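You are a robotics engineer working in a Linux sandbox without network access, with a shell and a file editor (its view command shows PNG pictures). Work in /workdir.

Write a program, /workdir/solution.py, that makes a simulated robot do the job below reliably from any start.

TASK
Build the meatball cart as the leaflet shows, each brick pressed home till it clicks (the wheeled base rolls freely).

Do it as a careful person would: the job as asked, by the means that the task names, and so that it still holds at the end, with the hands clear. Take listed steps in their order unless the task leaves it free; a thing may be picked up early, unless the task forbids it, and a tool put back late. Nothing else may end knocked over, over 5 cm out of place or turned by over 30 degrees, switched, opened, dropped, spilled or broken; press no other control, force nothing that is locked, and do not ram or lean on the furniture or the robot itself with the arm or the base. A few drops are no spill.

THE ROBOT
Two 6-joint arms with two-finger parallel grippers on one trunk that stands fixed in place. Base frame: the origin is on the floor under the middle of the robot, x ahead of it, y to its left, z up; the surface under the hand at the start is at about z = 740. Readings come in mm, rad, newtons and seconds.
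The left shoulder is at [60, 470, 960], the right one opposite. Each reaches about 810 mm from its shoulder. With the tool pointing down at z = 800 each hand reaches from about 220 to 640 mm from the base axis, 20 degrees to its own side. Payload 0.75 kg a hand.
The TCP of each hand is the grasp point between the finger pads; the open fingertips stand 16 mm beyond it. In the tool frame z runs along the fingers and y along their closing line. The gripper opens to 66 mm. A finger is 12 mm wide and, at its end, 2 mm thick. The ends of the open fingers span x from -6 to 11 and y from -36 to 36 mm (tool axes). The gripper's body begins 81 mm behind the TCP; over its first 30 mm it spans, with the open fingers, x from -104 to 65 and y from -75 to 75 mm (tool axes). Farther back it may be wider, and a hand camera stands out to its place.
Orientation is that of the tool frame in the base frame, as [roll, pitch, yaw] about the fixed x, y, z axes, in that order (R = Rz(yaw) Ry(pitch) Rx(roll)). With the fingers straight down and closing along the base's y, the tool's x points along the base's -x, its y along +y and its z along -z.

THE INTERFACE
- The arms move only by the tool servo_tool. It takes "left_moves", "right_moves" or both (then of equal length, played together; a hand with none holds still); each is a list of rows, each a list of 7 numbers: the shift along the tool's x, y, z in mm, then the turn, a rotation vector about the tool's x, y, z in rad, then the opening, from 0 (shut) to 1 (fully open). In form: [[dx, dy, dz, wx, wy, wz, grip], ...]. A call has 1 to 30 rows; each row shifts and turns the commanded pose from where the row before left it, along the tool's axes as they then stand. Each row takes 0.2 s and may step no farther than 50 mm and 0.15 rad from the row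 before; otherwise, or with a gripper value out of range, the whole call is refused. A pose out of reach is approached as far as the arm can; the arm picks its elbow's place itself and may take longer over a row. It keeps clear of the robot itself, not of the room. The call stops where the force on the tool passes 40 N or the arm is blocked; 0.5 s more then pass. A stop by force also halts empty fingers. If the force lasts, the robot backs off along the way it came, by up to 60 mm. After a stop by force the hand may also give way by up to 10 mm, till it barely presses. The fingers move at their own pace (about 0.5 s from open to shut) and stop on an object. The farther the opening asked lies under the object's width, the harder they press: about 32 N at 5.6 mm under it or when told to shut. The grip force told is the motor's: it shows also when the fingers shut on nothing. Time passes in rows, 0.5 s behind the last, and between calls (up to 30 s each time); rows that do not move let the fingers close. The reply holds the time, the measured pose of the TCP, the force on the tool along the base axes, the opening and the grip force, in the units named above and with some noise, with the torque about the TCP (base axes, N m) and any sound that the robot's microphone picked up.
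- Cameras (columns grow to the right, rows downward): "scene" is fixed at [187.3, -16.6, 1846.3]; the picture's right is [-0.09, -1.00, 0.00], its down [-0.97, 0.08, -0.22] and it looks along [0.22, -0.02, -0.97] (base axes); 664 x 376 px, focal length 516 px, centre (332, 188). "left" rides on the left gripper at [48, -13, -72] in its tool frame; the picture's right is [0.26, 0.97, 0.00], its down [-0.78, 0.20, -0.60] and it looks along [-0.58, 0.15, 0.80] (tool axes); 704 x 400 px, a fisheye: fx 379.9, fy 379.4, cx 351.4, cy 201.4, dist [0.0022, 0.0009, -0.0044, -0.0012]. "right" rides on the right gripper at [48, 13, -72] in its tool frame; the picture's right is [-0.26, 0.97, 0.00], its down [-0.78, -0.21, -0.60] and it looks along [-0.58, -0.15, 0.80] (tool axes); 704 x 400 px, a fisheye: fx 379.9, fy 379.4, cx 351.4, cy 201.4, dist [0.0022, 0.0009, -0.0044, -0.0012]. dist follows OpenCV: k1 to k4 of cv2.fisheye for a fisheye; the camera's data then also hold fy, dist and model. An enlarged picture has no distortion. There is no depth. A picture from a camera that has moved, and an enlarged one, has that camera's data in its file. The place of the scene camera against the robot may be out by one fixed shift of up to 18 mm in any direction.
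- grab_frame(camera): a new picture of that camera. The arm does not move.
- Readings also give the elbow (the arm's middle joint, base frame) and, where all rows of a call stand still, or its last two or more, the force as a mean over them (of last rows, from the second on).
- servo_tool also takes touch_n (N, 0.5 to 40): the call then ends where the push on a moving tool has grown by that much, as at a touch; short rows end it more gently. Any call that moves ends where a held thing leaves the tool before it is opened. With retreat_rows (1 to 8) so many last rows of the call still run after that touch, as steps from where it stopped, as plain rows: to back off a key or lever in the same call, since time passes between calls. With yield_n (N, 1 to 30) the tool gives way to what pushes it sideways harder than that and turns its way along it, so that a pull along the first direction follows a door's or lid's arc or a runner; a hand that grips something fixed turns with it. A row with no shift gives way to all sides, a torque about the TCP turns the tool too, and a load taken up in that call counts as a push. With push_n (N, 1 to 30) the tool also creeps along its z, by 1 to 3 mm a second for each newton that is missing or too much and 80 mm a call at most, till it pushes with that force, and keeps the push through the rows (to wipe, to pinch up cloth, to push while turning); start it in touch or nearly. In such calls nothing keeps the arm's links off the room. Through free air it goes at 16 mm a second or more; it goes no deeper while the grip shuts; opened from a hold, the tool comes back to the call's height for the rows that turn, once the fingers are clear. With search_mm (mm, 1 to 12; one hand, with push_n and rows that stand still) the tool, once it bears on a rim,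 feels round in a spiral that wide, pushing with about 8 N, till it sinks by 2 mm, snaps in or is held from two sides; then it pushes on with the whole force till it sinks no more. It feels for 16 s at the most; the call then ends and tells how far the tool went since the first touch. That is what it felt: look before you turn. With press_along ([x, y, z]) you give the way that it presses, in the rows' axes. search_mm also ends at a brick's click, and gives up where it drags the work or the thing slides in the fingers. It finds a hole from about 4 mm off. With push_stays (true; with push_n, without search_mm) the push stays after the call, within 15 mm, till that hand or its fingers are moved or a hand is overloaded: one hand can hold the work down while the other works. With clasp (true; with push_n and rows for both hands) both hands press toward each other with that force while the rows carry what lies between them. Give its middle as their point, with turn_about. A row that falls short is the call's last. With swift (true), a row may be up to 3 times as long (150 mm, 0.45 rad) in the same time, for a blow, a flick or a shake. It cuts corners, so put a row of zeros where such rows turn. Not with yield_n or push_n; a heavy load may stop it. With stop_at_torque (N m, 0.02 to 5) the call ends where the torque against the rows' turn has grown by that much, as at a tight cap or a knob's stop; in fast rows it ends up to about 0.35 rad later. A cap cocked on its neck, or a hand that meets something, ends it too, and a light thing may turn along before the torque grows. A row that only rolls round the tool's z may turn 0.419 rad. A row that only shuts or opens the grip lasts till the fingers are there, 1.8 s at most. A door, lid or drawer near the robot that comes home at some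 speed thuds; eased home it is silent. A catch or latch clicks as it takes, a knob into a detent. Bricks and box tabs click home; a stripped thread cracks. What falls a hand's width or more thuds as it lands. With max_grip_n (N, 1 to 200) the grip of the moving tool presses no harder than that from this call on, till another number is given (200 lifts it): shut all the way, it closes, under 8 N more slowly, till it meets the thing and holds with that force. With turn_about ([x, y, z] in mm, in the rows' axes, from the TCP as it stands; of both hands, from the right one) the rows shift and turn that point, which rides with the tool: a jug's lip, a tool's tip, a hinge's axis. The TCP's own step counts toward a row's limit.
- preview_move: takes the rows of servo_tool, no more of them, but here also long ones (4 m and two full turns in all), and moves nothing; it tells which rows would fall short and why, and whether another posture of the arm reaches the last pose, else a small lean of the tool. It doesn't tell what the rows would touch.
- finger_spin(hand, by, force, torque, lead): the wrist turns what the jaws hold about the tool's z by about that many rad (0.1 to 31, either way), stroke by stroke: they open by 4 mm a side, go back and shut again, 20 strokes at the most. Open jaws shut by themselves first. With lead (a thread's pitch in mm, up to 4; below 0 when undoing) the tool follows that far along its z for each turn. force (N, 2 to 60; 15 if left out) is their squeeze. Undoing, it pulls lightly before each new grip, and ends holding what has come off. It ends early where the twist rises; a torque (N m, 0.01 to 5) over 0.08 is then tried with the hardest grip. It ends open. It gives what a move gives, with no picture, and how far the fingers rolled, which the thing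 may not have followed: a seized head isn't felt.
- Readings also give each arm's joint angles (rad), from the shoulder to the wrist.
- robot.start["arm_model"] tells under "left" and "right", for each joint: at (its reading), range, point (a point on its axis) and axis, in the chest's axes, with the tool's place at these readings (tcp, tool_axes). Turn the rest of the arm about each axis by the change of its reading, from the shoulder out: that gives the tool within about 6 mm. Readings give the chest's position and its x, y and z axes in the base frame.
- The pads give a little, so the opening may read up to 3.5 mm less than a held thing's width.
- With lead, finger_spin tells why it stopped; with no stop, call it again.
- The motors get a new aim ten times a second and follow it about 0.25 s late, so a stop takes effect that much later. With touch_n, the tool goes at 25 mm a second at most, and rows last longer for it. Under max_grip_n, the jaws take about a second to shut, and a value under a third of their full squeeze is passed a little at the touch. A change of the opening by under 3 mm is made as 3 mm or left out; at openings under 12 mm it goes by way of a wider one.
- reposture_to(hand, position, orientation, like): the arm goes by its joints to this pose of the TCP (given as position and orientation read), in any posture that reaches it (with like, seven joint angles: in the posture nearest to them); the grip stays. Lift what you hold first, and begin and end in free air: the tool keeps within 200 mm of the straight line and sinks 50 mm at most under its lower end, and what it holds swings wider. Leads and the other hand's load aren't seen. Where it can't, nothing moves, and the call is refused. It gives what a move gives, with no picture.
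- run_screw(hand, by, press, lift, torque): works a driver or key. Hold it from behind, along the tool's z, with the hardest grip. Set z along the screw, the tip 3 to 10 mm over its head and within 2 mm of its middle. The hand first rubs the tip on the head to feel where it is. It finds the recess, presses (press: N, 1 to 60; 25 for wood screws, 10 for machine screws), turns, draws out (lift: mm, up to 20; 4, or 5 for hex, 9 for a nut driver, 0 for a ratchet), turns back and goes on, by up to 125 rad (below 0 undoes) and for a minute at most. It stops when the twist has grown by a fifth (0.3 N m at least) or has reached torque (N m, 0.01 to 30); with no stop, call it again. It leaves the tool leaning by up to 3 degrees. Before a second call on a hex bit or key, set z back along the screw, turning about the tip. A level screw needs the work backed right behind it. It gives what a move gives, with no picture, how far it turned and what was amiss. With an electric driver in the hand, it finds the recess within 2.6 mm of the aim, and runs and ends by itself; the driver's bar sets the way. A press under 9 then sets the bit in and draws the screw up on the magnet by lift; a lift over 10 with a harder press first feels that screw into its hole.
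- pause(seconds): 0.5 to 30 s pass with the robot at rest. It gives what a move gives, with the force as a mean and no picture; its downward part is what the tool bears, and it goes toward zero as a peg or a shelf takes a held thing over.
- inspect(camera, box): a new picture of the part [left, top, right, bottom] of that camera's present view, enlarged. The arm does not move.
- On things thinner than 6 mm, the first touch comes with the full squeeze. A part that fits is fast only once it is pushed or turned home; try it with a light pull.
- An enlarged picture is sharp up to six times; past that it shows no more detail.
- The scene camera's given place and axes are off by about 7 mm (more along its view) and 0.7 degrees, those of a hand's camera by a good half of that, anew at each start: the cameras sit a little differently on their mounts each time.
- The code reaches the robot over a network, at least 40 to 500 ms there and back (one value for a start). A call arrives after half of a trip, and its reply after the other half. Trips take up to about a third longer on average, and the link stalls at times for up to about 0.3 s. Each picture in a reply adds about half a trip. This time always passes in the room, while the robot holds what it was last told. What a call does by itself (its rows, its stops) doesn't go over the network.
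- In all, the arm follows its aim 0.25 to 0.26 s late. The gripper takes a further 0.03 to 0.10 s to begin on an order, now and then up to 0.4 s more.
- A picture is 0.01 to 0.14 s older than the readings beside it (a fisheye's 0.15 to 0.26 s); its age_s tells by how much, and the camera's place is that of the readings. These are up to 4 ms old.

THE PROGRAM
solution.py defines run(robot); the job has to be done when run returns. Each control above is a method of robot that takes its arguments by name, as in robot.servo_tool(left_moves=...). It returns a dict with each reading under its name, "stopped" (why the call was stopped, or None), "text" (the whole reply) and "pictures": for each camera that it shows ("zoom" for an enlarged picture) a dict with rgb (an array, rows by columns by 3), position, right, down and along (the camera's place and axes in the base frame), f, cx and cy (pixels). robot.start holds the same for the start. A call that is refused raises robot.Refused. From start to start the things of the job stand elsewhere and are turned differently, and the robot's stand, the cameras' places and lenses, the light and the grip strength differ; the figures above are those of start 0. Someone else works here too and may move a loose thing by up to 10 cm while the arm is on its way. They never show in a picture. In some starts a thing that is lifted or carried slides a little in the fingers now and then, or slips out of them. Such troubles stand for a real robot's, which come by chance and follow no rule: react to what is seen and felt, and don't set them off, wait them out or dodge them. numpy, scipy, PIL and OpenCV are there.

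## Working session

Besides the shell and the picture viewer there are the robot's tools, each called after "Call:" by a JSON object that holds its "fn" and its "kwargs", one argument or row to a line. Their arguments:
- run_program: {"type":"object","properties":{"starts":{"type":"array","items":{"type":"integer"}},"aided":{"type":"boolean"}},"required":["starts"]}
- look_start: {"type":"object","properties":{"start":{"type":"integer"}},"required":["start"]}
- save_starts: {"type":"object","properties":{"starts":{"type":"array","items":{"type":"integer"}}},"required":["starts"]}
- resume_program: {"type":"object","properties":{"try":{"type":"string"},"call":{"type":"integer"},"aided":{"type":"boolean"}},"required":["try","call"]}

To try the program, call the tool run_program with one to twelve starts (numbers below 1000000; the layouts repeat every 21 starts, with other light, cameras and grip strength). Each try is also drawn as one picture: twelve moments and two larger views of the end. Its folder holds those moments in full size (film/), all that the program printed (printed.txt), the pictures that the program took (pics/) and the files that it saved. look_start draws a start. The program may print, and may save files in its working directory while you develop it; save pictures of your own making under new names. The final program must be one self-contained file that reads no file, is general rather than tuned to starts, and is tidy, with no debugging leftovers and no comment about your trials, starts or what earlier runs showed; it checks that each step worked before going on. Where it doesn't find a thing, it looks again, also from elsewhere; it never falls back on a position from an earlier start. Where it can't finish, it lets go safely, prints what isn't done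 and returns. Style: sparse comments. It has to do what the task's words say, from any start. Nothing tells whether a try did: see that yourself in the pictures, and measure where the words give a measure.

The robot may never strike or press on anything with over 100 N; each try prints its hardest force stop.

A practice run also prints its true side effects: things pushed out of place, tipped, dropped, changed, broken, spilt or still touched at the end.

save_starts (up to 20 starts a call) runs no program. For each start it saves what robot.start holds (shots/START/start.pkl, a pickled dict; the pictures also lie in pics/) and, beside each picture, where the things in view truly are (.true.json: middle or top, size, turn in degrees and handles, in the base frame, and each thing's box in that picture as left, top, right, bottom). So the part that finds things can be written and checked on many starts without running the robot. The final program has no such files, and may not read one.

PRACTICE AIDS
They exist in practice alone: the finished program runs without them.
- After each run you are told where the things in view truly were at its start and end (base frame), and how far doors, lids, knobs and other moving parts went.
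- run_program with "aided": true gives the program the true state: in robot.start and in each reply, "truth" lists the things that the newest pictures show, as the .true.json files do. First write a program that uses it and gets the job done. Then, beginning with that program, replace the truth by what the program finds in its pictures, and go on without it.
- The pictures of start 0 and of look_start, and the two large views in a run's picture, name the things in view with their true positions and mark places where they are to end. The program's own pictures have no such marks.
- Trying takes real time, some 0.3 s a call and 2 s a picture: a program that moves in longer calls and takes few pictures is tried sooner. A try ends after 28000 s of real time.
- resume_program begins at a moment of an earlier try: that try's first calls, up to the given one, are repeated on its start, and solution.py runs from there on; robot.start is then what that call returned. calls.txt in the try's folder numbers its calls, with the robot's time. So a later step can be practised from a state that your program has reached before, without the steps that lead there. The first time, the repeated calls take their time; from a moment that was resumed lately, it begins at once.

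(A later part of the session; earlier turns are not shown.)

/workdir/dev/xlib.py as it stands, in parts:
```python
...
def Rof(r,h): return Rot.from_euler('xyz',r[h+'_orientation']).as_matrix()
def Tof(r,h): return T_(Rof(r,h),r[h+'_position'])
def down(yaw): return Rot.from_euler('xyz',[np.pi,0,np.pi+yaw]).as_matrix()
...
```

View /tmp/a.png

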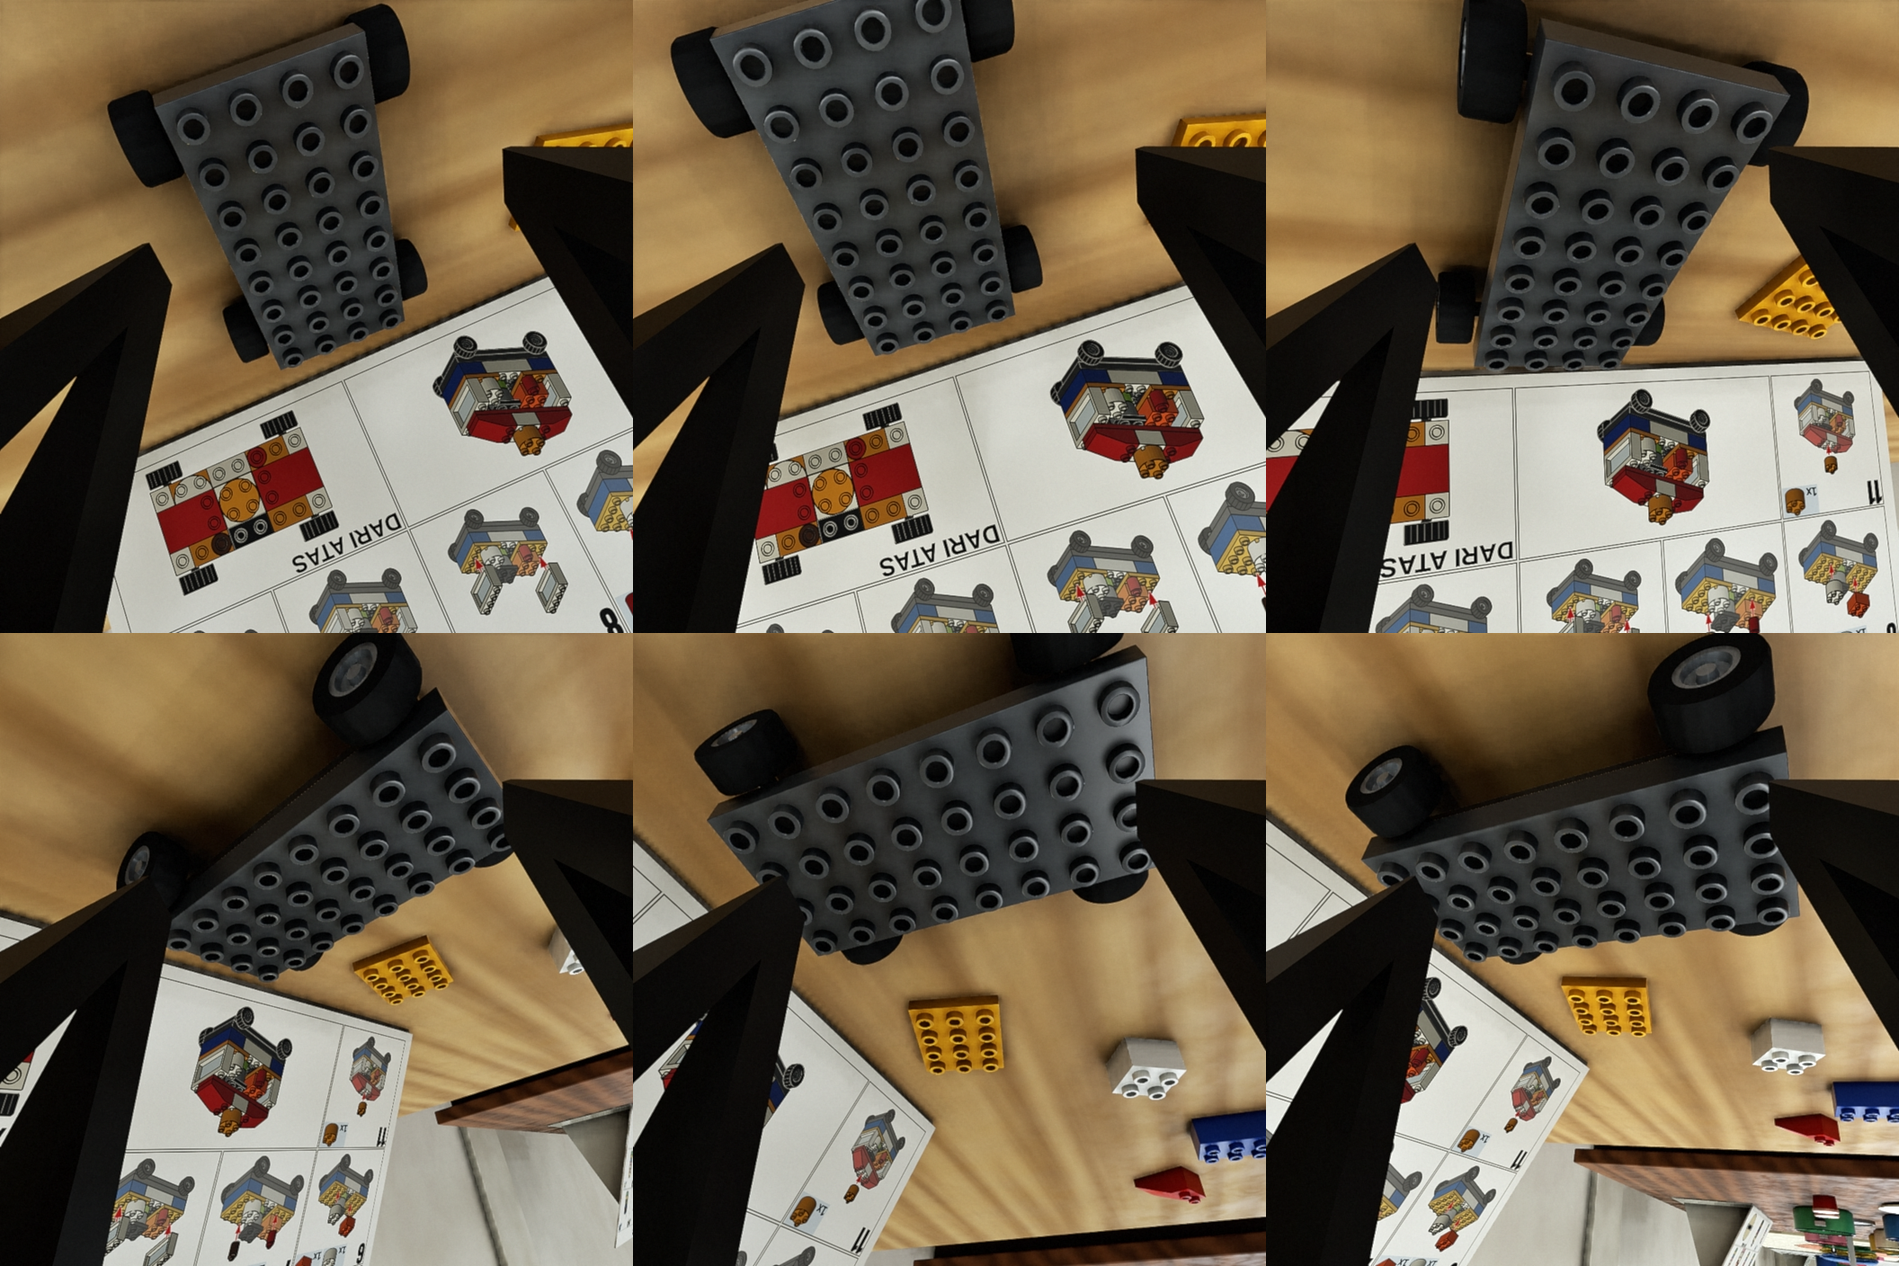

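```bash
mkdir -p /workdir/src; cd /workdir; cat > src/a_geom.py <<'E'
"""Builds the meatball cart of the leaflet from the loose bricks on the table."""
import itertools

import cv2
import numpy as np
from scipy.optimize import least_squares, linear_sum_assignment
from scipy.spatial import ConvexHull
from scipy.spatial.transform import Rotation

EX, EY, EZ = np.eye(3)


# ---------------------------------------------------------------- poses

def rot(vector):
    return cv2.Rodrigues(np.asarray(vector, float))[0]


def rotvec(R):
    return Rotation.from_matrix(R).as_rotvec()


def pose(R=np.eye(3), p=(0, 0, 0)):
    T = np.eye(4)
    T[:3, :3], T[:3, 3] = R, p
    return T


def shift(x=0.0, y=0.0, z=0.0):
    return pose(p=(x, y, z))


def flat(x, y, z, yaw):
    return pose(rot(EZ * yaw), (x, y, z))


def inv(T):
    return pose(T[:3, :3].T, -T[:3, :3].T @ T[:3, 3])


def apply(T, points):
    return np.asarray(points, float) @ T[:3, :3].T + T[:3, 3]


def twist(T):
    return np.r_[T[:3, 3], rotvec(T[:3, :3])]


def from_twist(v):
    return pose(rot(v[3:]), v[:3])


def yaw_of(T):
    return np.arctan2(T[1, 0] - T[0, 1], T[0, 0] + T[1, 1])


def tilt_of(T):
    return np.arccos(np.clip(T[2, 2], -1, 1))


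def unit(v):
    return v / (np.linalg.norm(v, axis=-1, keepdims=True) + 1e-12)


def wrap(angle, period=2 * np.pi):
    return (angle + period / 2) % period - period / 2


def box_corners(x0, x1, y0, y1, z0, z1):
    return np.array(list(itertools.product((x0, x1), (y0, y1), (z0, z1))), float)


def circle(n):
    a = (np.arange(n) + 0.5) * 2 * np.pi / n
    return np.c_[np.cos(a), np.sin(a), np.zeros(n)]
E
cat > src/b_shapes.py <<'E'


# ---------------------------------------------------------------- the parts

PITCH, BRICK, PLATE, PLAY = 16.0, 19.2, 6.4, 0.2
STUD_R, HOLE_R, STUD_H = 4.8, 3.0, 4.3
DECK, WHEEL_R, AXLE = 31.6, 14.5, 49.0
EDGE, HOLE, RIM, FOOT = range(4)


class Shape:
    """Convex solids and upright cylinders, with samples along their edges."""

    def __init__(self):
        self.hulls, self.planes = [], []
        self.cylinders = np.zeros((0, 5))
        self.points, self.tangents = np.zeros((0, 3)), np.zeros((0, 3))
        self.kinds = np.zeros(0, int)

    def add_edge(self, points, tangents, kind=EDGE):
        self.points = np.vstack([self.points, points])
        self.tangents = np.vstack([self.tangents, np.broadcast_to(tangents, np.shape(points))])
        self.kinds = np.r_[self.kinds, np.full(len(points), kind)]

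    def add_line(self, a, b, kind=EDGE):
        a, b = np.array(a, float), np.array(b, float)
        n = max(2, int(np.linalg.norm(b - a) / 1.6))
        self.add_edge(a + np.outer((np.arange(n) + 1) / (n + 1), b - a), unit(b - a), kind)

    def add_ring(self, centre, radius, kind, n=12):
        self.add_edge(centre + radius * circle(n), np.cross(EZ, circle(n)), kind)

    def add_hull(self, corners):
        self.hulls.append(np.array(corners, float))
        self.planes.append(np.unique(ConvexHull(corners).equations.round(5), axis=0))

    def add_prism(self, outline, half_width):
        """A convex outline of (x, z) points, drawn out along y."""
        self.add_hull([(x, y, z) for x, z in outline for y in (-half_width, half_width)])
        floor = min(z for _, z in outline)
        for (x0, z0), (x1, z1) in zip(outline, outline[1:] + outline[:1]):
            self.add_line((x0, -half_width, z0), (x0, half_width, z0), FOOT if z0 == floor else EDGE)
            for y in (-half_width, half_width):
                self.add_line((x0, y, z0), (x1, y, z1), FOOT if z0 == z1 == floor else EDGE)

    def add_box(self, nx, ny, z0, z1):
        a = nx * PITCH / 2 - PLAY
        self.add_prism([(-a, z0), (a, z0), (a, z1), (-a, z1)], ny * PITCH / 2 - PLAY)

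    def add_studs(self, nx, ny, z, x0=0.0):
        for i, j in itertools.product(range(nx), range(ny)):
            x, y = x0 + (i - (nx - 1) / 2) * PITCH, (j - (ny - 1) / 2) * PITCH
            self.cylinders = np.vstack([self.cylinders, (x, y, STUD_R, z, z + STUD_H)])
            self.add_ring((x, y, z + STUD_H), HOLE_R, HOLE)
            self.add_ring((x, y, z + STUD_H), STUD_R, RIM)

    def add_shape(self, other, T):
        for corners in other.hulls:
            self.add_hull(apply(T, corners))
        c = other.cylinders.copy()
        c[:, :2] = c[:, :2] @ T[:2, :2].T + T[:2, 3]
        c[:, 3:] += T[2, 3]
        self.cylinders = np.vstack([self.cylinders, c])
        self.points = np.vstack([self.points, apply(T, other.points)])
        self.tangents = np.vstack([self.tangents, other.tangents @ T[:3, :3].T])
        self.kinds = np.r_[self.kinds, other.kinds]

    def hides(self, eye, points, grow=-0.12):
        """Which points lie behind the solids, as seen from the eye."""
        ray = points - eye
        hidden = np.zeros(len(points), bool)
        with np.errstate(divide="ignore", invalid="ignore"):
            for planes in self.planes:
                slope = ray @ planes[:, :3].T
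                t = (grow - planes[:, :3] @ eye - planes[:, 3]) / np.where(slope == 0, 1e-12, slope)
                enter = np.where(slope < 0, t, 0).max(1)
                hidden |= enter < np.where(slope >= 0, t, 1).min(1).clip(max=1)
            if len(self.cylinders):
                c = self.cylinders
                off = eye[:2] - c[:, :2]
                a = (ray[:, :2] ** 2).sum(1)[:, None]
                b = ray[:, :2] @ off.T
                root = np.sqrt(b * b - a * ((off ** 2).sum(1) - (c[:, 2] + grow) ** 2))
                t0, t1 = (c[:, 3] - grow - eye[2]) / ray[:, 2:], (c[:, 4] + grow - eye[2]) / ray[:, 2:]
                enter = np.maximum((-b - root) / a, np.minimum(t0, t1)).clip(min=0)
                leave = np.minimum((-b + root) / a, np.maximum(t0, t1)).clip(max=1)
                hidden |= (enter < leave).any(1)
        return hidden

    def edges(self, eye):
        """The edge samples that face the eye, with the flanks of round bodies."""
        points, tangents, kinds = [self.points], [self.tangents], [self.kinds]
        for x, y, r, z0, z1 in self.cylinders[self.cylinders[:, 2] > STUD_R + 1]:
            d = eye[:2] - (x, y)
            if np.linalg.norm(d) > r + 1:
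                z = np.linspace(z0 + 1, z1 - 1, 11)
                for side in (-1, 1):
                    a = np.arctan2(d[1], d[0]) + side * np.arccos(r / np.linalg.norm(d))
                    points.append(np.outer(z, EZ) + (x + r * np.cos(a), y + r * np.sin(a), 0))
                    tangents.append(np.tile(EZ, (len(z), 1)))
                    kinds.append(np.full(len(z), EDGE))
        points, tangents, kinds = np.vstack(points), np.vstack(tangents), np.concatenate(kinds)
        seen = ~self.hides(eye, points)
        return points[seen], tangents[seen], kinds[seen]

    def solids(self):
        ring = circle(20)
        tubes = [np.vstack([ring * r + (x, y, z0), ring * r + (x, y, z1)]) for x, y, r, z0, z1 in self.cylinders]
        return self.hulls + tubes


class Kind:
    """A sort of part; its frame lies in the middle of its underside, x along nx."""

    def __init__(self, name, colour, form, nx, ny, height):
        self.name, self.colour, self.form = name, colour, form
        self.nx, self.ny, self.height = nx, ny, height
        self.half = np.array([nx, ny]) * PITCH / 2 - PLAY
        self.period = 2 * np.pi if form == "slope" else np.pi / 2 if nx == ny else np.pi
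        self.shape = shape = Shape()
        a, b = self.half
        if form == "round":
            shape.cylinders = np.array([(0, 0, a, 0, height)])
            shape.add_ring((0, 0, height), a, EDGE, 24 * nx)
            shape.add_ring((0, 0, 0), a, FOOT, 24 * nx)
        elif form == "slope":
            shape.add_prism([(-a, 0), (a, 0), (a, 3.4), (-8, height), (-a, height)], b)
        elif form == "base":
            shape.add_box(nx, ny, height - PLATE, height)
            tyre = WHEEL_R * circle(16)[:, [0, 2, 1]]
            for x, side in itertools.product((-AXLE, AXLE), (-1, 1)):
                shape.add_hull(np.vstack([tyre + (x, side * y, WHEEL_R) for y in (33, 45)]))
        else:
            shape.add_box(nx, ny, 0, height)
        if form == "slope":
            shape.add_studs(1, ny, height, -PITCH)
        else:
            shape.add_studs(nx, ny, height)


BASE = Kind("wheeled base", "dark", "base", 8, 4, DECK)
BLUE = Kind("blue 2x4 brick", "blue", "box", 4, 2, BRICK)
BAR = Kind("white 1x4 brick", "white", "box", 4, 1, BRICK)
GREEN = Kind("green round brick", "green", "round", 2, 2, BRICK)
COUNTER = Kind("yellow 3x4 plate", "yellow", "box", 4, 3, PLATE)
GREY = Kind("grey round brick", "grey", "round", 2, 2, BRICK)
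LID = Kind("black 2x2 plate", "black", "box", 2, 2, PLATE)
BOWLS = Kind("white round brick", "white", "round", 2, 2, BRICK)
ORANGE = Kind("orange 2x2 brick", "orange", "box", 2, 2, BRICK)
CHILLI = Kind("red 1x1 round brick", "red", "round", 1, 1, BRICK)
SOY = Kind("brown 1x1 round brick", "brown", "round", 1, 1, BRICK)
WINDOW = Kind("window frame", "white", "window", 4, 1, 2 * BRICK)
ROOF = Kind("red 2x8 plate", "red", "box", 8, 2, PLATE)
RIDGE = Kind("white 2x2 brick", "white", "box", 2, 2, BRICK)
SLOPE = Kind("red sloped brick", "red", "slope", 3, 2, BRICK)
LAMP = Kind("yellow round brick", "yellow", "round", 2, 2, BRICK)
E
cat > src/c_vision.py <<'E'


# ---------------------------------------------------------------- fitting shapes to pictures

class Picture:
    """An enlarged, undistorted picture; T is the camera's pose as the robot reads it."""

    def __init__(self, data):
        self.rgb = np.ascontiguousarray(data["rgb"], np.uint8)
        self.f, self.centre = data["f"], np.array([data["cx"], data["cy"]]) - 0.5
        self.size = np.array(self.rgb.shape[1::-1])
        u, _, v = np.linalg.svd(np.column_stack([data["right"], data["down"], data["along"]]))
        self.T = pose(u @ v, data["position"])
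        self._slopes = {}

    def project(self, points):
        return points[..., :2] / np.maximum(points[..., 2:], 1.0) * self.f + self.centre

    def rays(self, pixels):
        xy = (np.asarray(pixels, float) - self.centre) / self.f
        return np.concatenate([xy, np.ones_like(xy[..., :1])], -1)

    def inside(self, pixels, margin=0):
        return ((pixels > margin) & (pixels < self.size - 1 - margin)).all(-1)

    def slopes(self, blur):
        """Gradients of the log colours along columns and rows."""
        if blur not in self._slopes:
            image = cv2.GaussianBlur(np.log(self.rgb.astype(np.float32) + 25), (0, 0), blur)
            self._slopes[blur] = [cv2.Sobel(image, -1, *d, scale=blur / 8) for d in ((1, 0), (0, 1))]
        return self._slopes[blur]

    def normals(self, points, tangents):
        d = tangents[..., :2] * points[..., 2:] - points[..., :2] * tangents[..., 2:]
        return unit(np.stack([-d[..., 1], d[..., 0]], -1))

    def response(self, pixels, normals, holes, blur):
        """Edge strength across the normals; a stud's hole counts only if it is dark inside."""
        where = np.ascontiguousarray(pixels, np.float32)
        gx, gy = (cv2.remap(g, where, None, cv2.INTER_LINEAR) for g in self.slopes(blur))
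        n = normals.astype(np.float32)
        across = gx * n[..., :1] + gy * n[..., 1:]
        along = gy * n[..., :1] - gx * n[..., 1:]
        size = np.sqrt(np.einsum("...i,...i", across, across) / 3)
        stray = np.sqrt(np.einsum("...i,...i", along, along) / 3)
        return np.maximum(size - 0.7 * stray, 0) * np.where(holes & (across @ np.ones(3, np.float32) < 0), 0, 1)


def visible_edges(pic, shape, T, blockers=()):
    """Edge samples of a shape at pose T (camera frame) that nothing covers."""
    points, tangents, kinds = shape.edges(inv(T)[:3, 3])
    cam = apply(T, points)
    keep = (cam[:, 2] > 20) & pic.inside(pic.project(cam), 3)
    keep &= np.linalg.norm(np.cross(unit(cam), tangents @ T[:3, :3].T), axis=1) > 0.15
    for other, at, grow in blockers:
        back = inv(at)
        keep[keep] = ~other.hides(back[:3, 3], apply(back, cam[keep]), grow)
    return points[keep], tangents[keep], kinds[keep]


WEIGHT = np.array([1.0, 1.0, 0.35, 0.35])
CONTRAST = 0.025


def score_poses(pic, edges, poses, blur, most=220):
    """How well the edge samples meet the picture's edges, for each of many poses."""
    pick = np.flatnonzero(edges[2] <= HOLE)
    pick = pick[np.unique(np.linspace(0, len(pick) - 1, most).astype(int))]
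    points, tangents, kinds = (a[pick] for a in edges)
    scores = []
    for chunk in np.array_split(np.asarray(poses, np.float32), len(poses) // 1500 + 1):
        turn = chunk[:, :3, :3].transpose(0, 2, 1)
        cam = points.astype(np.float32) @ turn + chunk[:, None, :3, 3]
        normals = pic.normals(cam, tangents.astype(np.float32) @ turn)
        r = pic.response(pic.project(cam), normals, kinds == HOLE, blur)
        scores.append((r / (r + 2 * CONTRAST)).mean(1))
    return np.concatenate(scores)


class Fit:
    def __init__(self, T, support=0.0, count=0, cover=None):
        self.T, self.support, self.count = T, support, count
        self.cover = np.eye(6) * 1e4 if cover is None else cover


def refine(pic, shape, T, blockers=(), prior=None, sigma=(20, 20, 20, 0.2, 0.2, 0.2), reach=(1.6, 1.0, 0.6, 0.4)):
    """Moves the shape onto the edges within reach (mm). sigma is the trust in the prior, in the shape's axes."""
    prior = T if prior is None else prior
    stiff = np.diag(1 / np.square(sigma, dtype=float))
    fit = Fit(T)
    for span in reach:
        points, tangents, kinds = visible_edges(pic, shape, T, blockers)
        if len(points) < 12:
            return Fit(T)
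        cam = apply(T, points)
        scale = pic.f / np.median(cam[:, 2])
        width = max(2.5, span * scale)
        steps = np.linspace(-width, width, 2 * int(min(width * 1.5, 14)) + 1)
        pixels, normals = pic.project(cam), pic.normals(cam, tangents @ T[:3, :3].T)
        r = pic.response(pixels[:, None] + normals[:, None] * steps[:, None], normals[:, None],
                         (kinds == HOLE)[:, None], 1.6 if width > 8 else 1.0)
        low, mid, high = r[:, :-2], r[:, 1:-1], r[:, 2:]
        strength = np.where((mid > low) & (mid >= high), mid ** 2 / (mid ** 2 + CONTRAST ** 2), 0)
        offsets = steps[1:-1] + (steps[1] - steps[0]) * ((high - low) / (4 * mid - 2 * low - 2 * high + 1e-9)).clip(-1, 1)
        rank = strength * np.sqrt(mid)
        rows = np.arange(len(points))
        for soft in (0.7, 0.5, 0.35, 0.25):
            tolerance = max(0.8, soft * width)
            cam = apply(T, points)
            miss = offsets - ((pic.project(cam) - pixels) * normals).sum(1)[:, None]
            best = (rank / (1 + (miss / tolerance) ** 2)).argmax(1)
            miss, sure = miss[rows, best], strength[rows, best]
            weight = WEIGHT[kinds] * sure / (1 + (miss / tolerance) ** 2) ** 2
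            lever = np.c_[normals, -(normals * cam[:, :2]).sum(1) / cam[:, 2]] * (pic.f / cam[:, 2:]) @ T[:3, :3]
            A = np.c_[lever, np.cross(points, lever)]
            H = A.T @ (A * weight[:, None]) / 4 + stiff
            step = np.linalg.solve(H, A.T @ (weight * miss) / 4 - stiff @ twist(inv(prior) @ T))
            T = T @ from_twist(step)
        main = kinds <= HOLE
        met = (sure * (np.abs(miss) < max(1.0, 0.25 * scale)))[main]
        fit = Fit(T, met.sum() / max(main.sum(), 1), int(met.sum()), np.linalg.inv(H))
        fit.detail = points, kinds, miss, sure, lever
    return fit
E
cat > dev/load.py <<'E'
import glob,os,pickle,time,json
for _f in sorted(glob.glob('/workdir/src/*.py')):
    exec(compile(open(_f).read(),_f,'exec'),globals())
np.set_printoptions(precision=2,suppress=True,linewidth=200)
def overlay(pic,items,scale=1.0,crop=None):
    im=pic.rgb.copy()
    if scale!=1: im=cv2.resize(im,None,fx=scale,fy=scale,interpolation=cv2.INTER_CUBIC)
    for it in items:
        shape,T=it[:2]; bl=it[2] if len(it)>2 else ()
        P,t,k=visible_edges(pic,shape,T,bl)
        for (u,v),kk in zip(pic.project(apply(T,P)),k):
            cv2.circle(im,(int(((u+.5)*scale-.5)*16),int(((v+.5)*scale-.5)*16)),14,[(0,255,0),(255,0,255),(0,255,255),(255,255,0)][kk],-1,cv2.LINE_AA,4)
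    return im
def sheet(ims,out,cols=3):
    h=max(i.shape[0] for i in ims);w=max(i.shape[1] for i in ims)
    W=np.zeros((h*((len(ims)+cols-1)//cols),w*cols,3),np.uint8)
    for n,i in enumerate(ims): W[n//cols*h:n//cols*h+i.shape[0],n%cols*w:n%cols*w+i.shape[1]]=i
    cv2.imwrite(out,W[:,:,::-1])
E
cat > dev/t1.py <<'E'
exec(open('/workdir/dev/load.py').read())
D=pickle.load(open('runs/005_start0/log.pkl','rb'))
pics=[l for l in D['log'] if l['kind']=='pic' and l['tag']=='base']
W=flat(520,-4,740,np.radians(179))
ims=[];out=[]
for l in pics:
    t0=time.time()
    pic=Picture(l['pic']);T=inv(pic.T)@W
    e=visible_edges(pic,BASE.shape,T)
    c=np.array([0,0,DECK])
    ray=unit(inv(T)[:3,3]-c)
    H=np.array([T@flat(x+ray[0]*z,y+ray[1]*z,ray[2]*z,a) for x in np.arange(-20,21,2) for y in np.arange(-20,21,2) for z in(-12,-6,0,6,12) for a in (-.06,-.03,0,.03,.06)])
    s=score_poses(pic,e,H,3.0,150)
    t1=time.time()
    fits=[refine(pic,BASE.shape,H[i],reach=(2.5,2,1.6,1,.6,.4)) for i in np.argsort(-s)[:4]]
    f=max(fits,key=lambda f:f.count)
    X=pic.T@f.T
    print(round(t1-t0,2),round(time.time()-t1,2),s.max().round(2),[round(g.support,2) for g in fits],f.count,X[:3,3],np.degrees(rotvec(X[:3,:3]@W[:3,:3].T)),np.sqrt(np.diag(f.cover))*[1,1,1,57,57,57])
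    ims.append(overlay(pic,[(BASE.shape,f.T)]));out.append((l,f))
    P,k,miss,sure,lever=f.detail
    for kk in (1,2):
        m=(k==kk)&(sure>.5); print('     ',kk,np.median(miss[m]/np.linalg.norm(lever[m,:2],axis=1)).round(3),miss[m].std().round(2),end='')
    print()
sheet(ims[::3],'/tmp/a.png')
pickle.dump([(l['r'],l['pic'],f.T,f.support) for l,f in out],open('/tmp/basefits.pkl','wb'))
E
python3 dev/t1.py
```

```text
0.33 0.1 0.63 [np.float64(0.93), np.float64(0.93), np.float64(0.93), np.float64(0.79)] 564 [513.02  -9.16 741.69] [-2.63  0.82  1.1 ] [0.2  0.15 0.2  0.25 0.15 0.07]
      1 -0.247 0.26      2 -0.152 0.4
0.28 0.11 0.63 [np.float64(0.78), np.float64(0.78), np.float64(0.78), np.float64(0.78)] 471 [510.79  -7.27 739.67] [-2.34  1.05  1.49] [0.21 0.15 0.19 0.21 0.13 0.07]
      1 -0.309 0.37      2 -0.144 0.56
0.28 0.1 0.59 [np.float64(0.83), np.float64(0.83), np.float64(0.83), np.float64(0.46)] 502 [514.92  -8.05 739.58] [-2.54  0.3   0.82] [0.24 0.13 0.17 0.2  0.13 0.08]
      1 -0.336 0.28      2 -0.114 0.6
0.28 0.11 0.24 [np.float64(0.19), np.float64(0.18), np.float64(0.16), np.float64(0.2)] 116 [507.18 -16.66 730.03] [1.77 0.43 1.46] [0.31 0.32 0.37 0.54 0.32 0.16]
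      1 0.032 1.0      2 -0.055 1.07
0.28 0.11 0.64 [np.float64(0.83), np.float64(0.83), np.float64(0.67), np.float64(0.83)] 503 [516.14  -7.81 746.38] [-2.14  0.26  1.08] [0.16 0.14 0.15 0.18 0.12 0.07]
      1 -0.257 0.29      2 -0.114 0.47
0.28 0.11 0.64 [np.float64(0.75), np.float64(0.63), np.float64(0.75), np.float64(0.67)] 453 [513.78 -12.54 741.66] [-2.82  0.63  0.87] [0.18 0.13 0.15 0.19 0.12 0.07]
      1 -0.294 0.42      2 -0.112 0.64
0.28 0.11 0.57 [np.float64(0.84), np.float64(0.3), np.float64(0.84), np.float64(0.68)] 492 [511.28 -11.5  738.64] [-2.73  0.78  1.14] [0.17 0.15 0.14 0.17 0.12 0.07]
      1 -0.279 0.3      2 -0.094 0.57
0.28 0.11 0.56 [np.float64(0.85), np.float64(0.85), np.float64(0.69), np.float64(0.85)] 497 [512.9  -12.95 742.02] [-3.01  0.7   0.85] [0.15 0.14 0.15 0.2  0.13 0.07]
      1 -0.203 0.3      2 -0.144 0.45
0.28 0.11 0.58 [np.float64(0.71), np.float64(0.71), np.float64(0.71), np.float64(0.58)] 406 [511.3  -14.   738.35] [-2.52  0.81  1.4 ] [0.12 0.19 0.14 0.16 0.13 0.1 ]
      1 -0.248 0.38      2 -0.136 0.55
0.27 0.1 0.6 [np.float64(0.74), np.float64(0.57), np.float64(0.74), np.float64(0.74)] 416 [509.78 -13.99 736.32] [-2.35  0.61  1.83] [0.17 0.28 0.19 0.16 0.15 0.15]
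      1 -0.309 0.4      2 -0.098 0.57
0.27 0.11 0.56 [np.float64(0.77), np.float64(0.77), np.float64(0.77), np.float64(0.63)] 440 [513.76 -15.89 738.88] [-3.08  0.48  1.02] [0.16 0.19 0.16 0.17 0.14 0.09]
      1 -0.237 0.3      2 -0.12 0.55
0.27 0.11 0.46 [np.float64(0.75), np.float64(0.62), np.float64(0.75), np.float64(0.91)] 475 [506.47 -22.73 731.06] [-4.05  2.11  0.8 ] [0.1  0.16 0.15 0.21 0.14 0.08]
      1 -0.165 0.32      2 -0.156 0.52
0.28 0.11 0.58 [np.float64(0.83), np.float64(0.83), np.float64(0.71), np.float64(0.71)] 497 [517.02 -17.95 741.88] [-2.72  0.34  0.67] [0.1  0.16 0.14 0.17 0.16 0.09]
      1 -0.165 0.36      2 -0.14 0.55
0.28 0.11 0.26 [np.float64(0.09), np.float64(0.1), np.float64(0.11), np.float64(0.1)] 63 [533.09   4.73 746.  ] [-2.27  0.72  3.05] [0.16 0.5  0.27 0.34 0.27 0.32]
      1 0.003 1.03      2 0.024 1.17
0.28 0.11 0.51 [np.float64(0.76), np.float64(0.75), np.float64(0.75), np.float64(0.76)] 426 [514.68 -15.82 739.42] [-2.63  0.6   1.34] [0.1  0.22 0.14 0.15 0.13 0.12]
      1 -0.244 0.37      2 -0.121 0.58
0.28 0.11 0.54 [np.float64(0.75), np.float64(0.75), np.float64(0.59), np.float64(0.75)] 421 [513.74 -16.75 736.57] [-2.82  0.63  1.27] [0.12 0.21 0.14 0.14 0.13 0.11]
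      1 -0.251 0.42      2 -0.112 0.53
```

View /tmp/a.png

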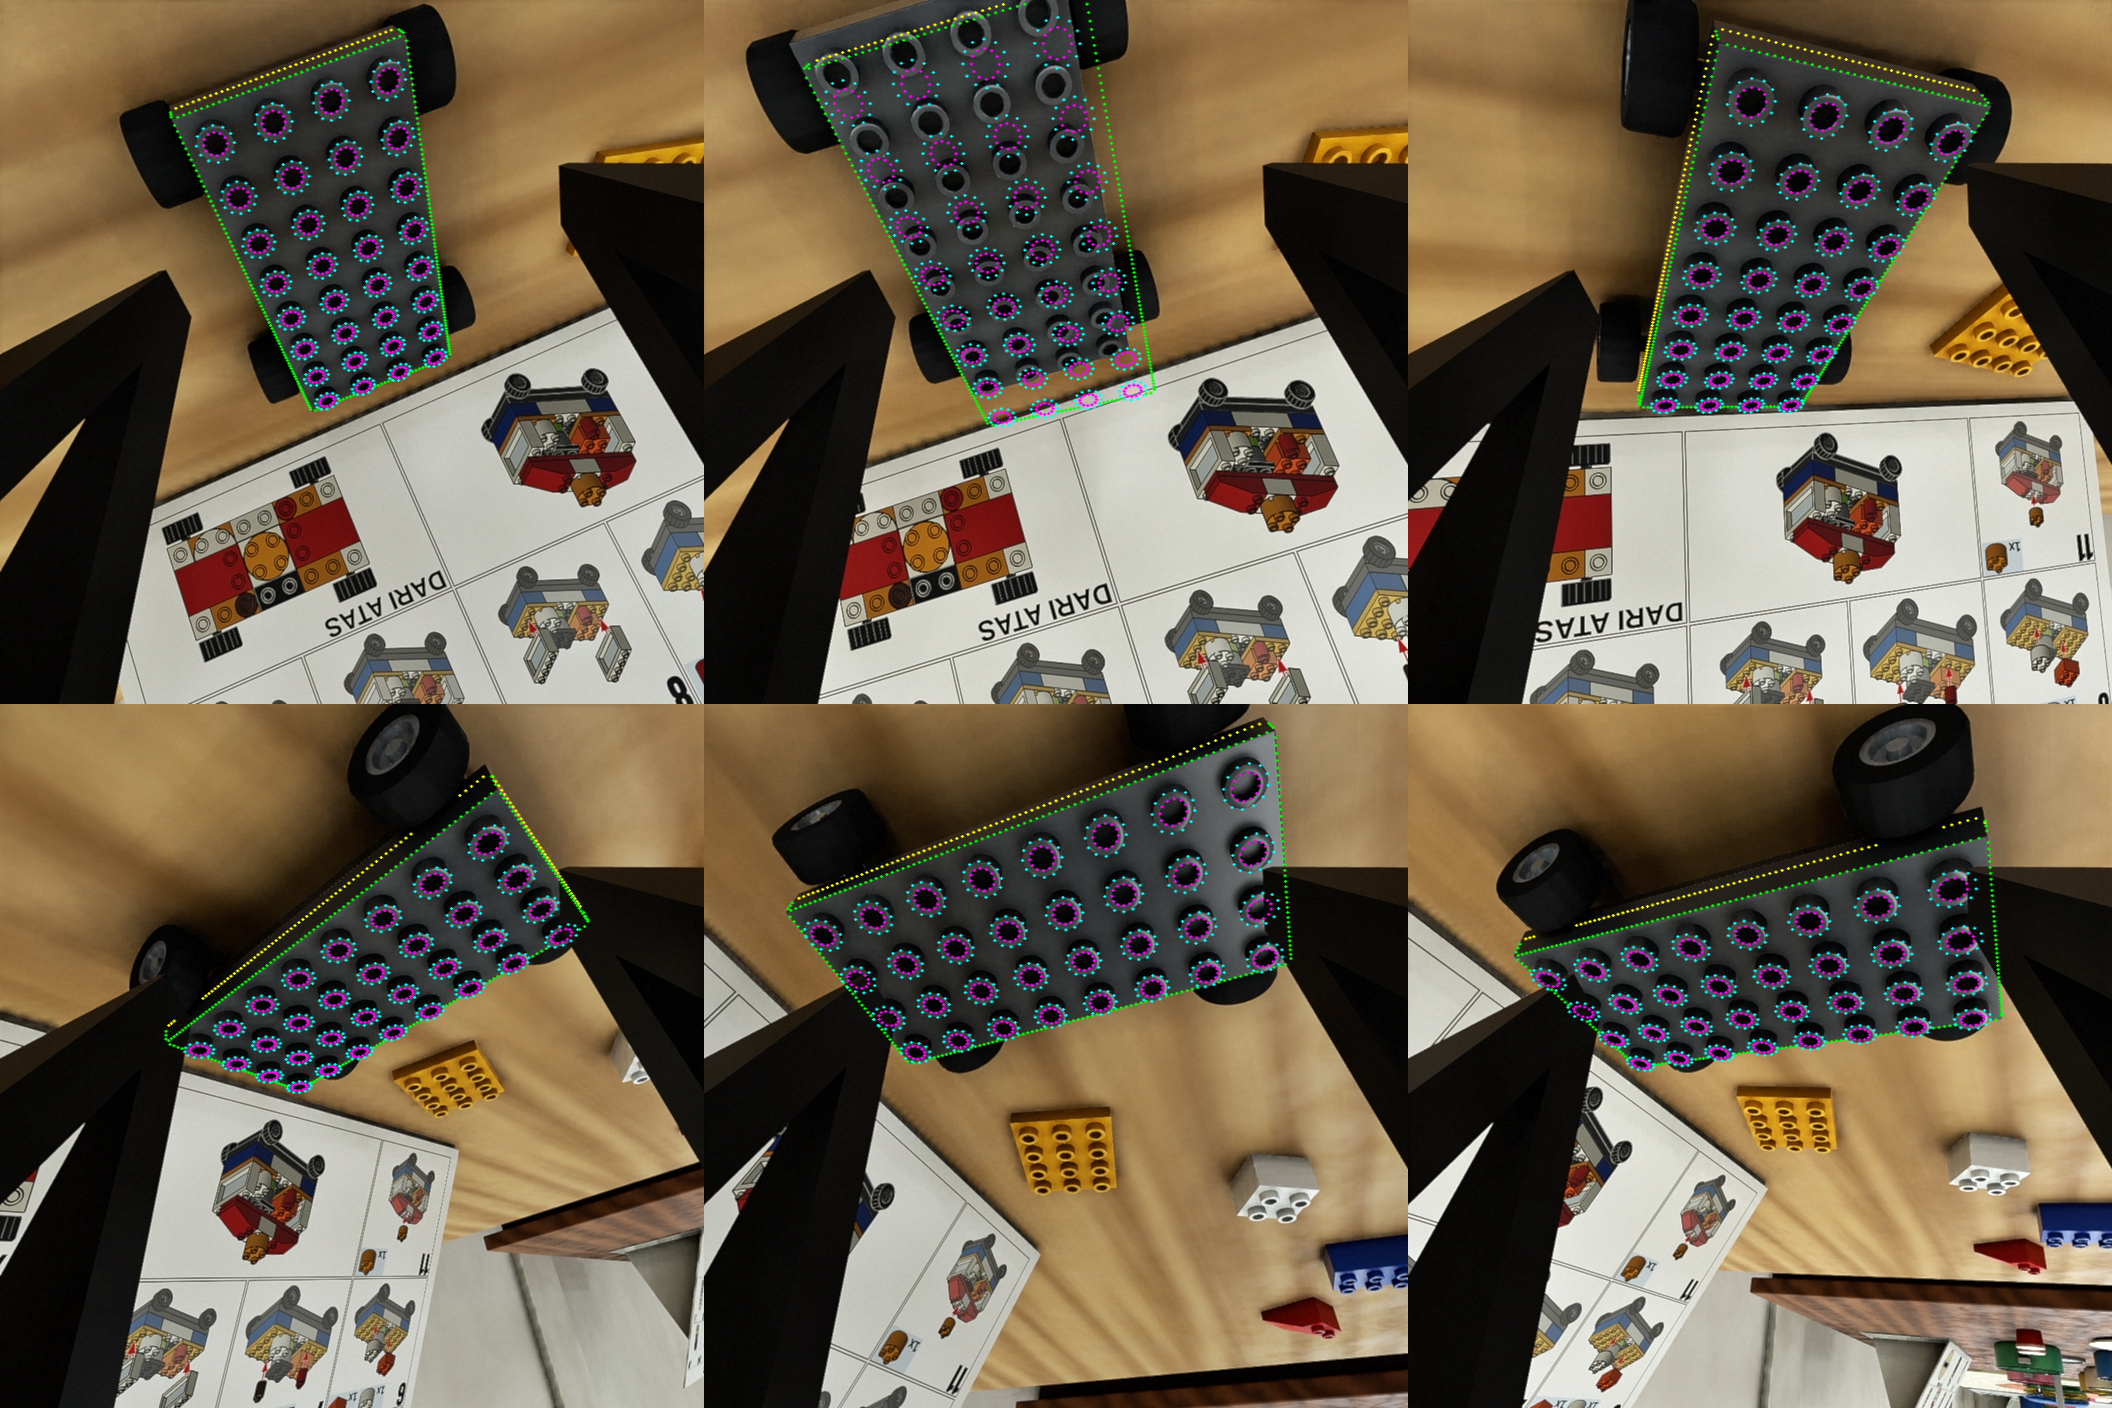

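```bash
cd /workdir; ls . src dev runs
```

```text
.:
dev
mont.py
pics
runs
shots
solution.py
src
start0

dev:
__pycache__
load.py
t1.py
xlib.py

runs:
002_start1
003_start0
004_start0
005_start0

src:
a_geom.py
b_shapes.py
c_vision.py
```

```bash
cd /workdir; cat > dev/t2.py <<'E'
exec(open('/workdir/dev/load.py').read())
D=pickle.load(open('runs/005_start0/log.pkl','rb'))
pics=[l for l in D['log'] if l['kind']=='pic']
def br(im): return (255*(im/255.)**0.45).astype(np.uint8)
ims=[]
for l in pics:
    if l['tag'].startswith('own') or l['tag'].startswith('side'):
        print(l['tag'],l['r']['right_opening'],l['pic']['f'],l['pic']['cx'],l['pic']['cy'])
own=[l for l in pics if l['tag'].startswith('own')]
def grid(im,x0,y0,s,step=20):
    im=cv2.resize(im,None,fx=s,fy=s,interpolation=cv2.INTER_CUBIC)
    for x in range((x0//step+1)*step,x0+im.shape[1]//s,step):
        cv2.line(im,(int((x-x0+.5)*s),0),(int((x-x0+.5)*s),8),(0,255,0));cv2.putText(im,str(x),(int((x-x0)*s)-12,20),0,.35,(0,255,0))
    for y in range((y0//step+1)*step,y0+im.shape[0]//s,step):
        cv2.line(im,(0,int((y-y0+.5)*s)),(8,int((y-y0+.5)*s)),(0,255,0));cv2.putText(im,str(y),(10,int((y-y0)*s)+6),0,.35,(0,255,0))
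    return im
a=grid(br(own[4]['pic']['rgb'][140:400,60:320]),60,140,3)
b=grid(br(own[4]['pic']['rgb'][120:380,440:700]),440,120,3)
side=[l for l in pics if l['tag'].startswith('side')]
c=grid(br(side[2]['pic']['rgb'][380:704,60:320]),60,380,3)
d=grid(br(side[4]['pic']['rgb'][380:704,40:340]),40,380,3)
sheet([a,b,c,d],'/tmp/a.png',2)
E
python3 dev/t2.py
```

```text
side 0 1 65.9 795.4 355.4 355.6
side 0 0.5 32.9 795.4 355.4 355.6
side 0 0 0.0 795.4 355.4 355.6
side 1.5707963267948966 1 65.9 795.4 355.4 355.6
side 1.5707963267948966 0.5 32.9 795.4 355.4 355.6
side 1.5707963267948966 0 0.0 795.4 355.4 355.6
own 0.1 5.9 538.9 355.0 355.0
own 0.25 15.9 538.9 355.0 355.0
own 0.5 32.9 538.9 355.0 355.0
own 0.73 48.1 538.9 355.0 355.0
own 1 65.9 538.9 355.0 355.0
```

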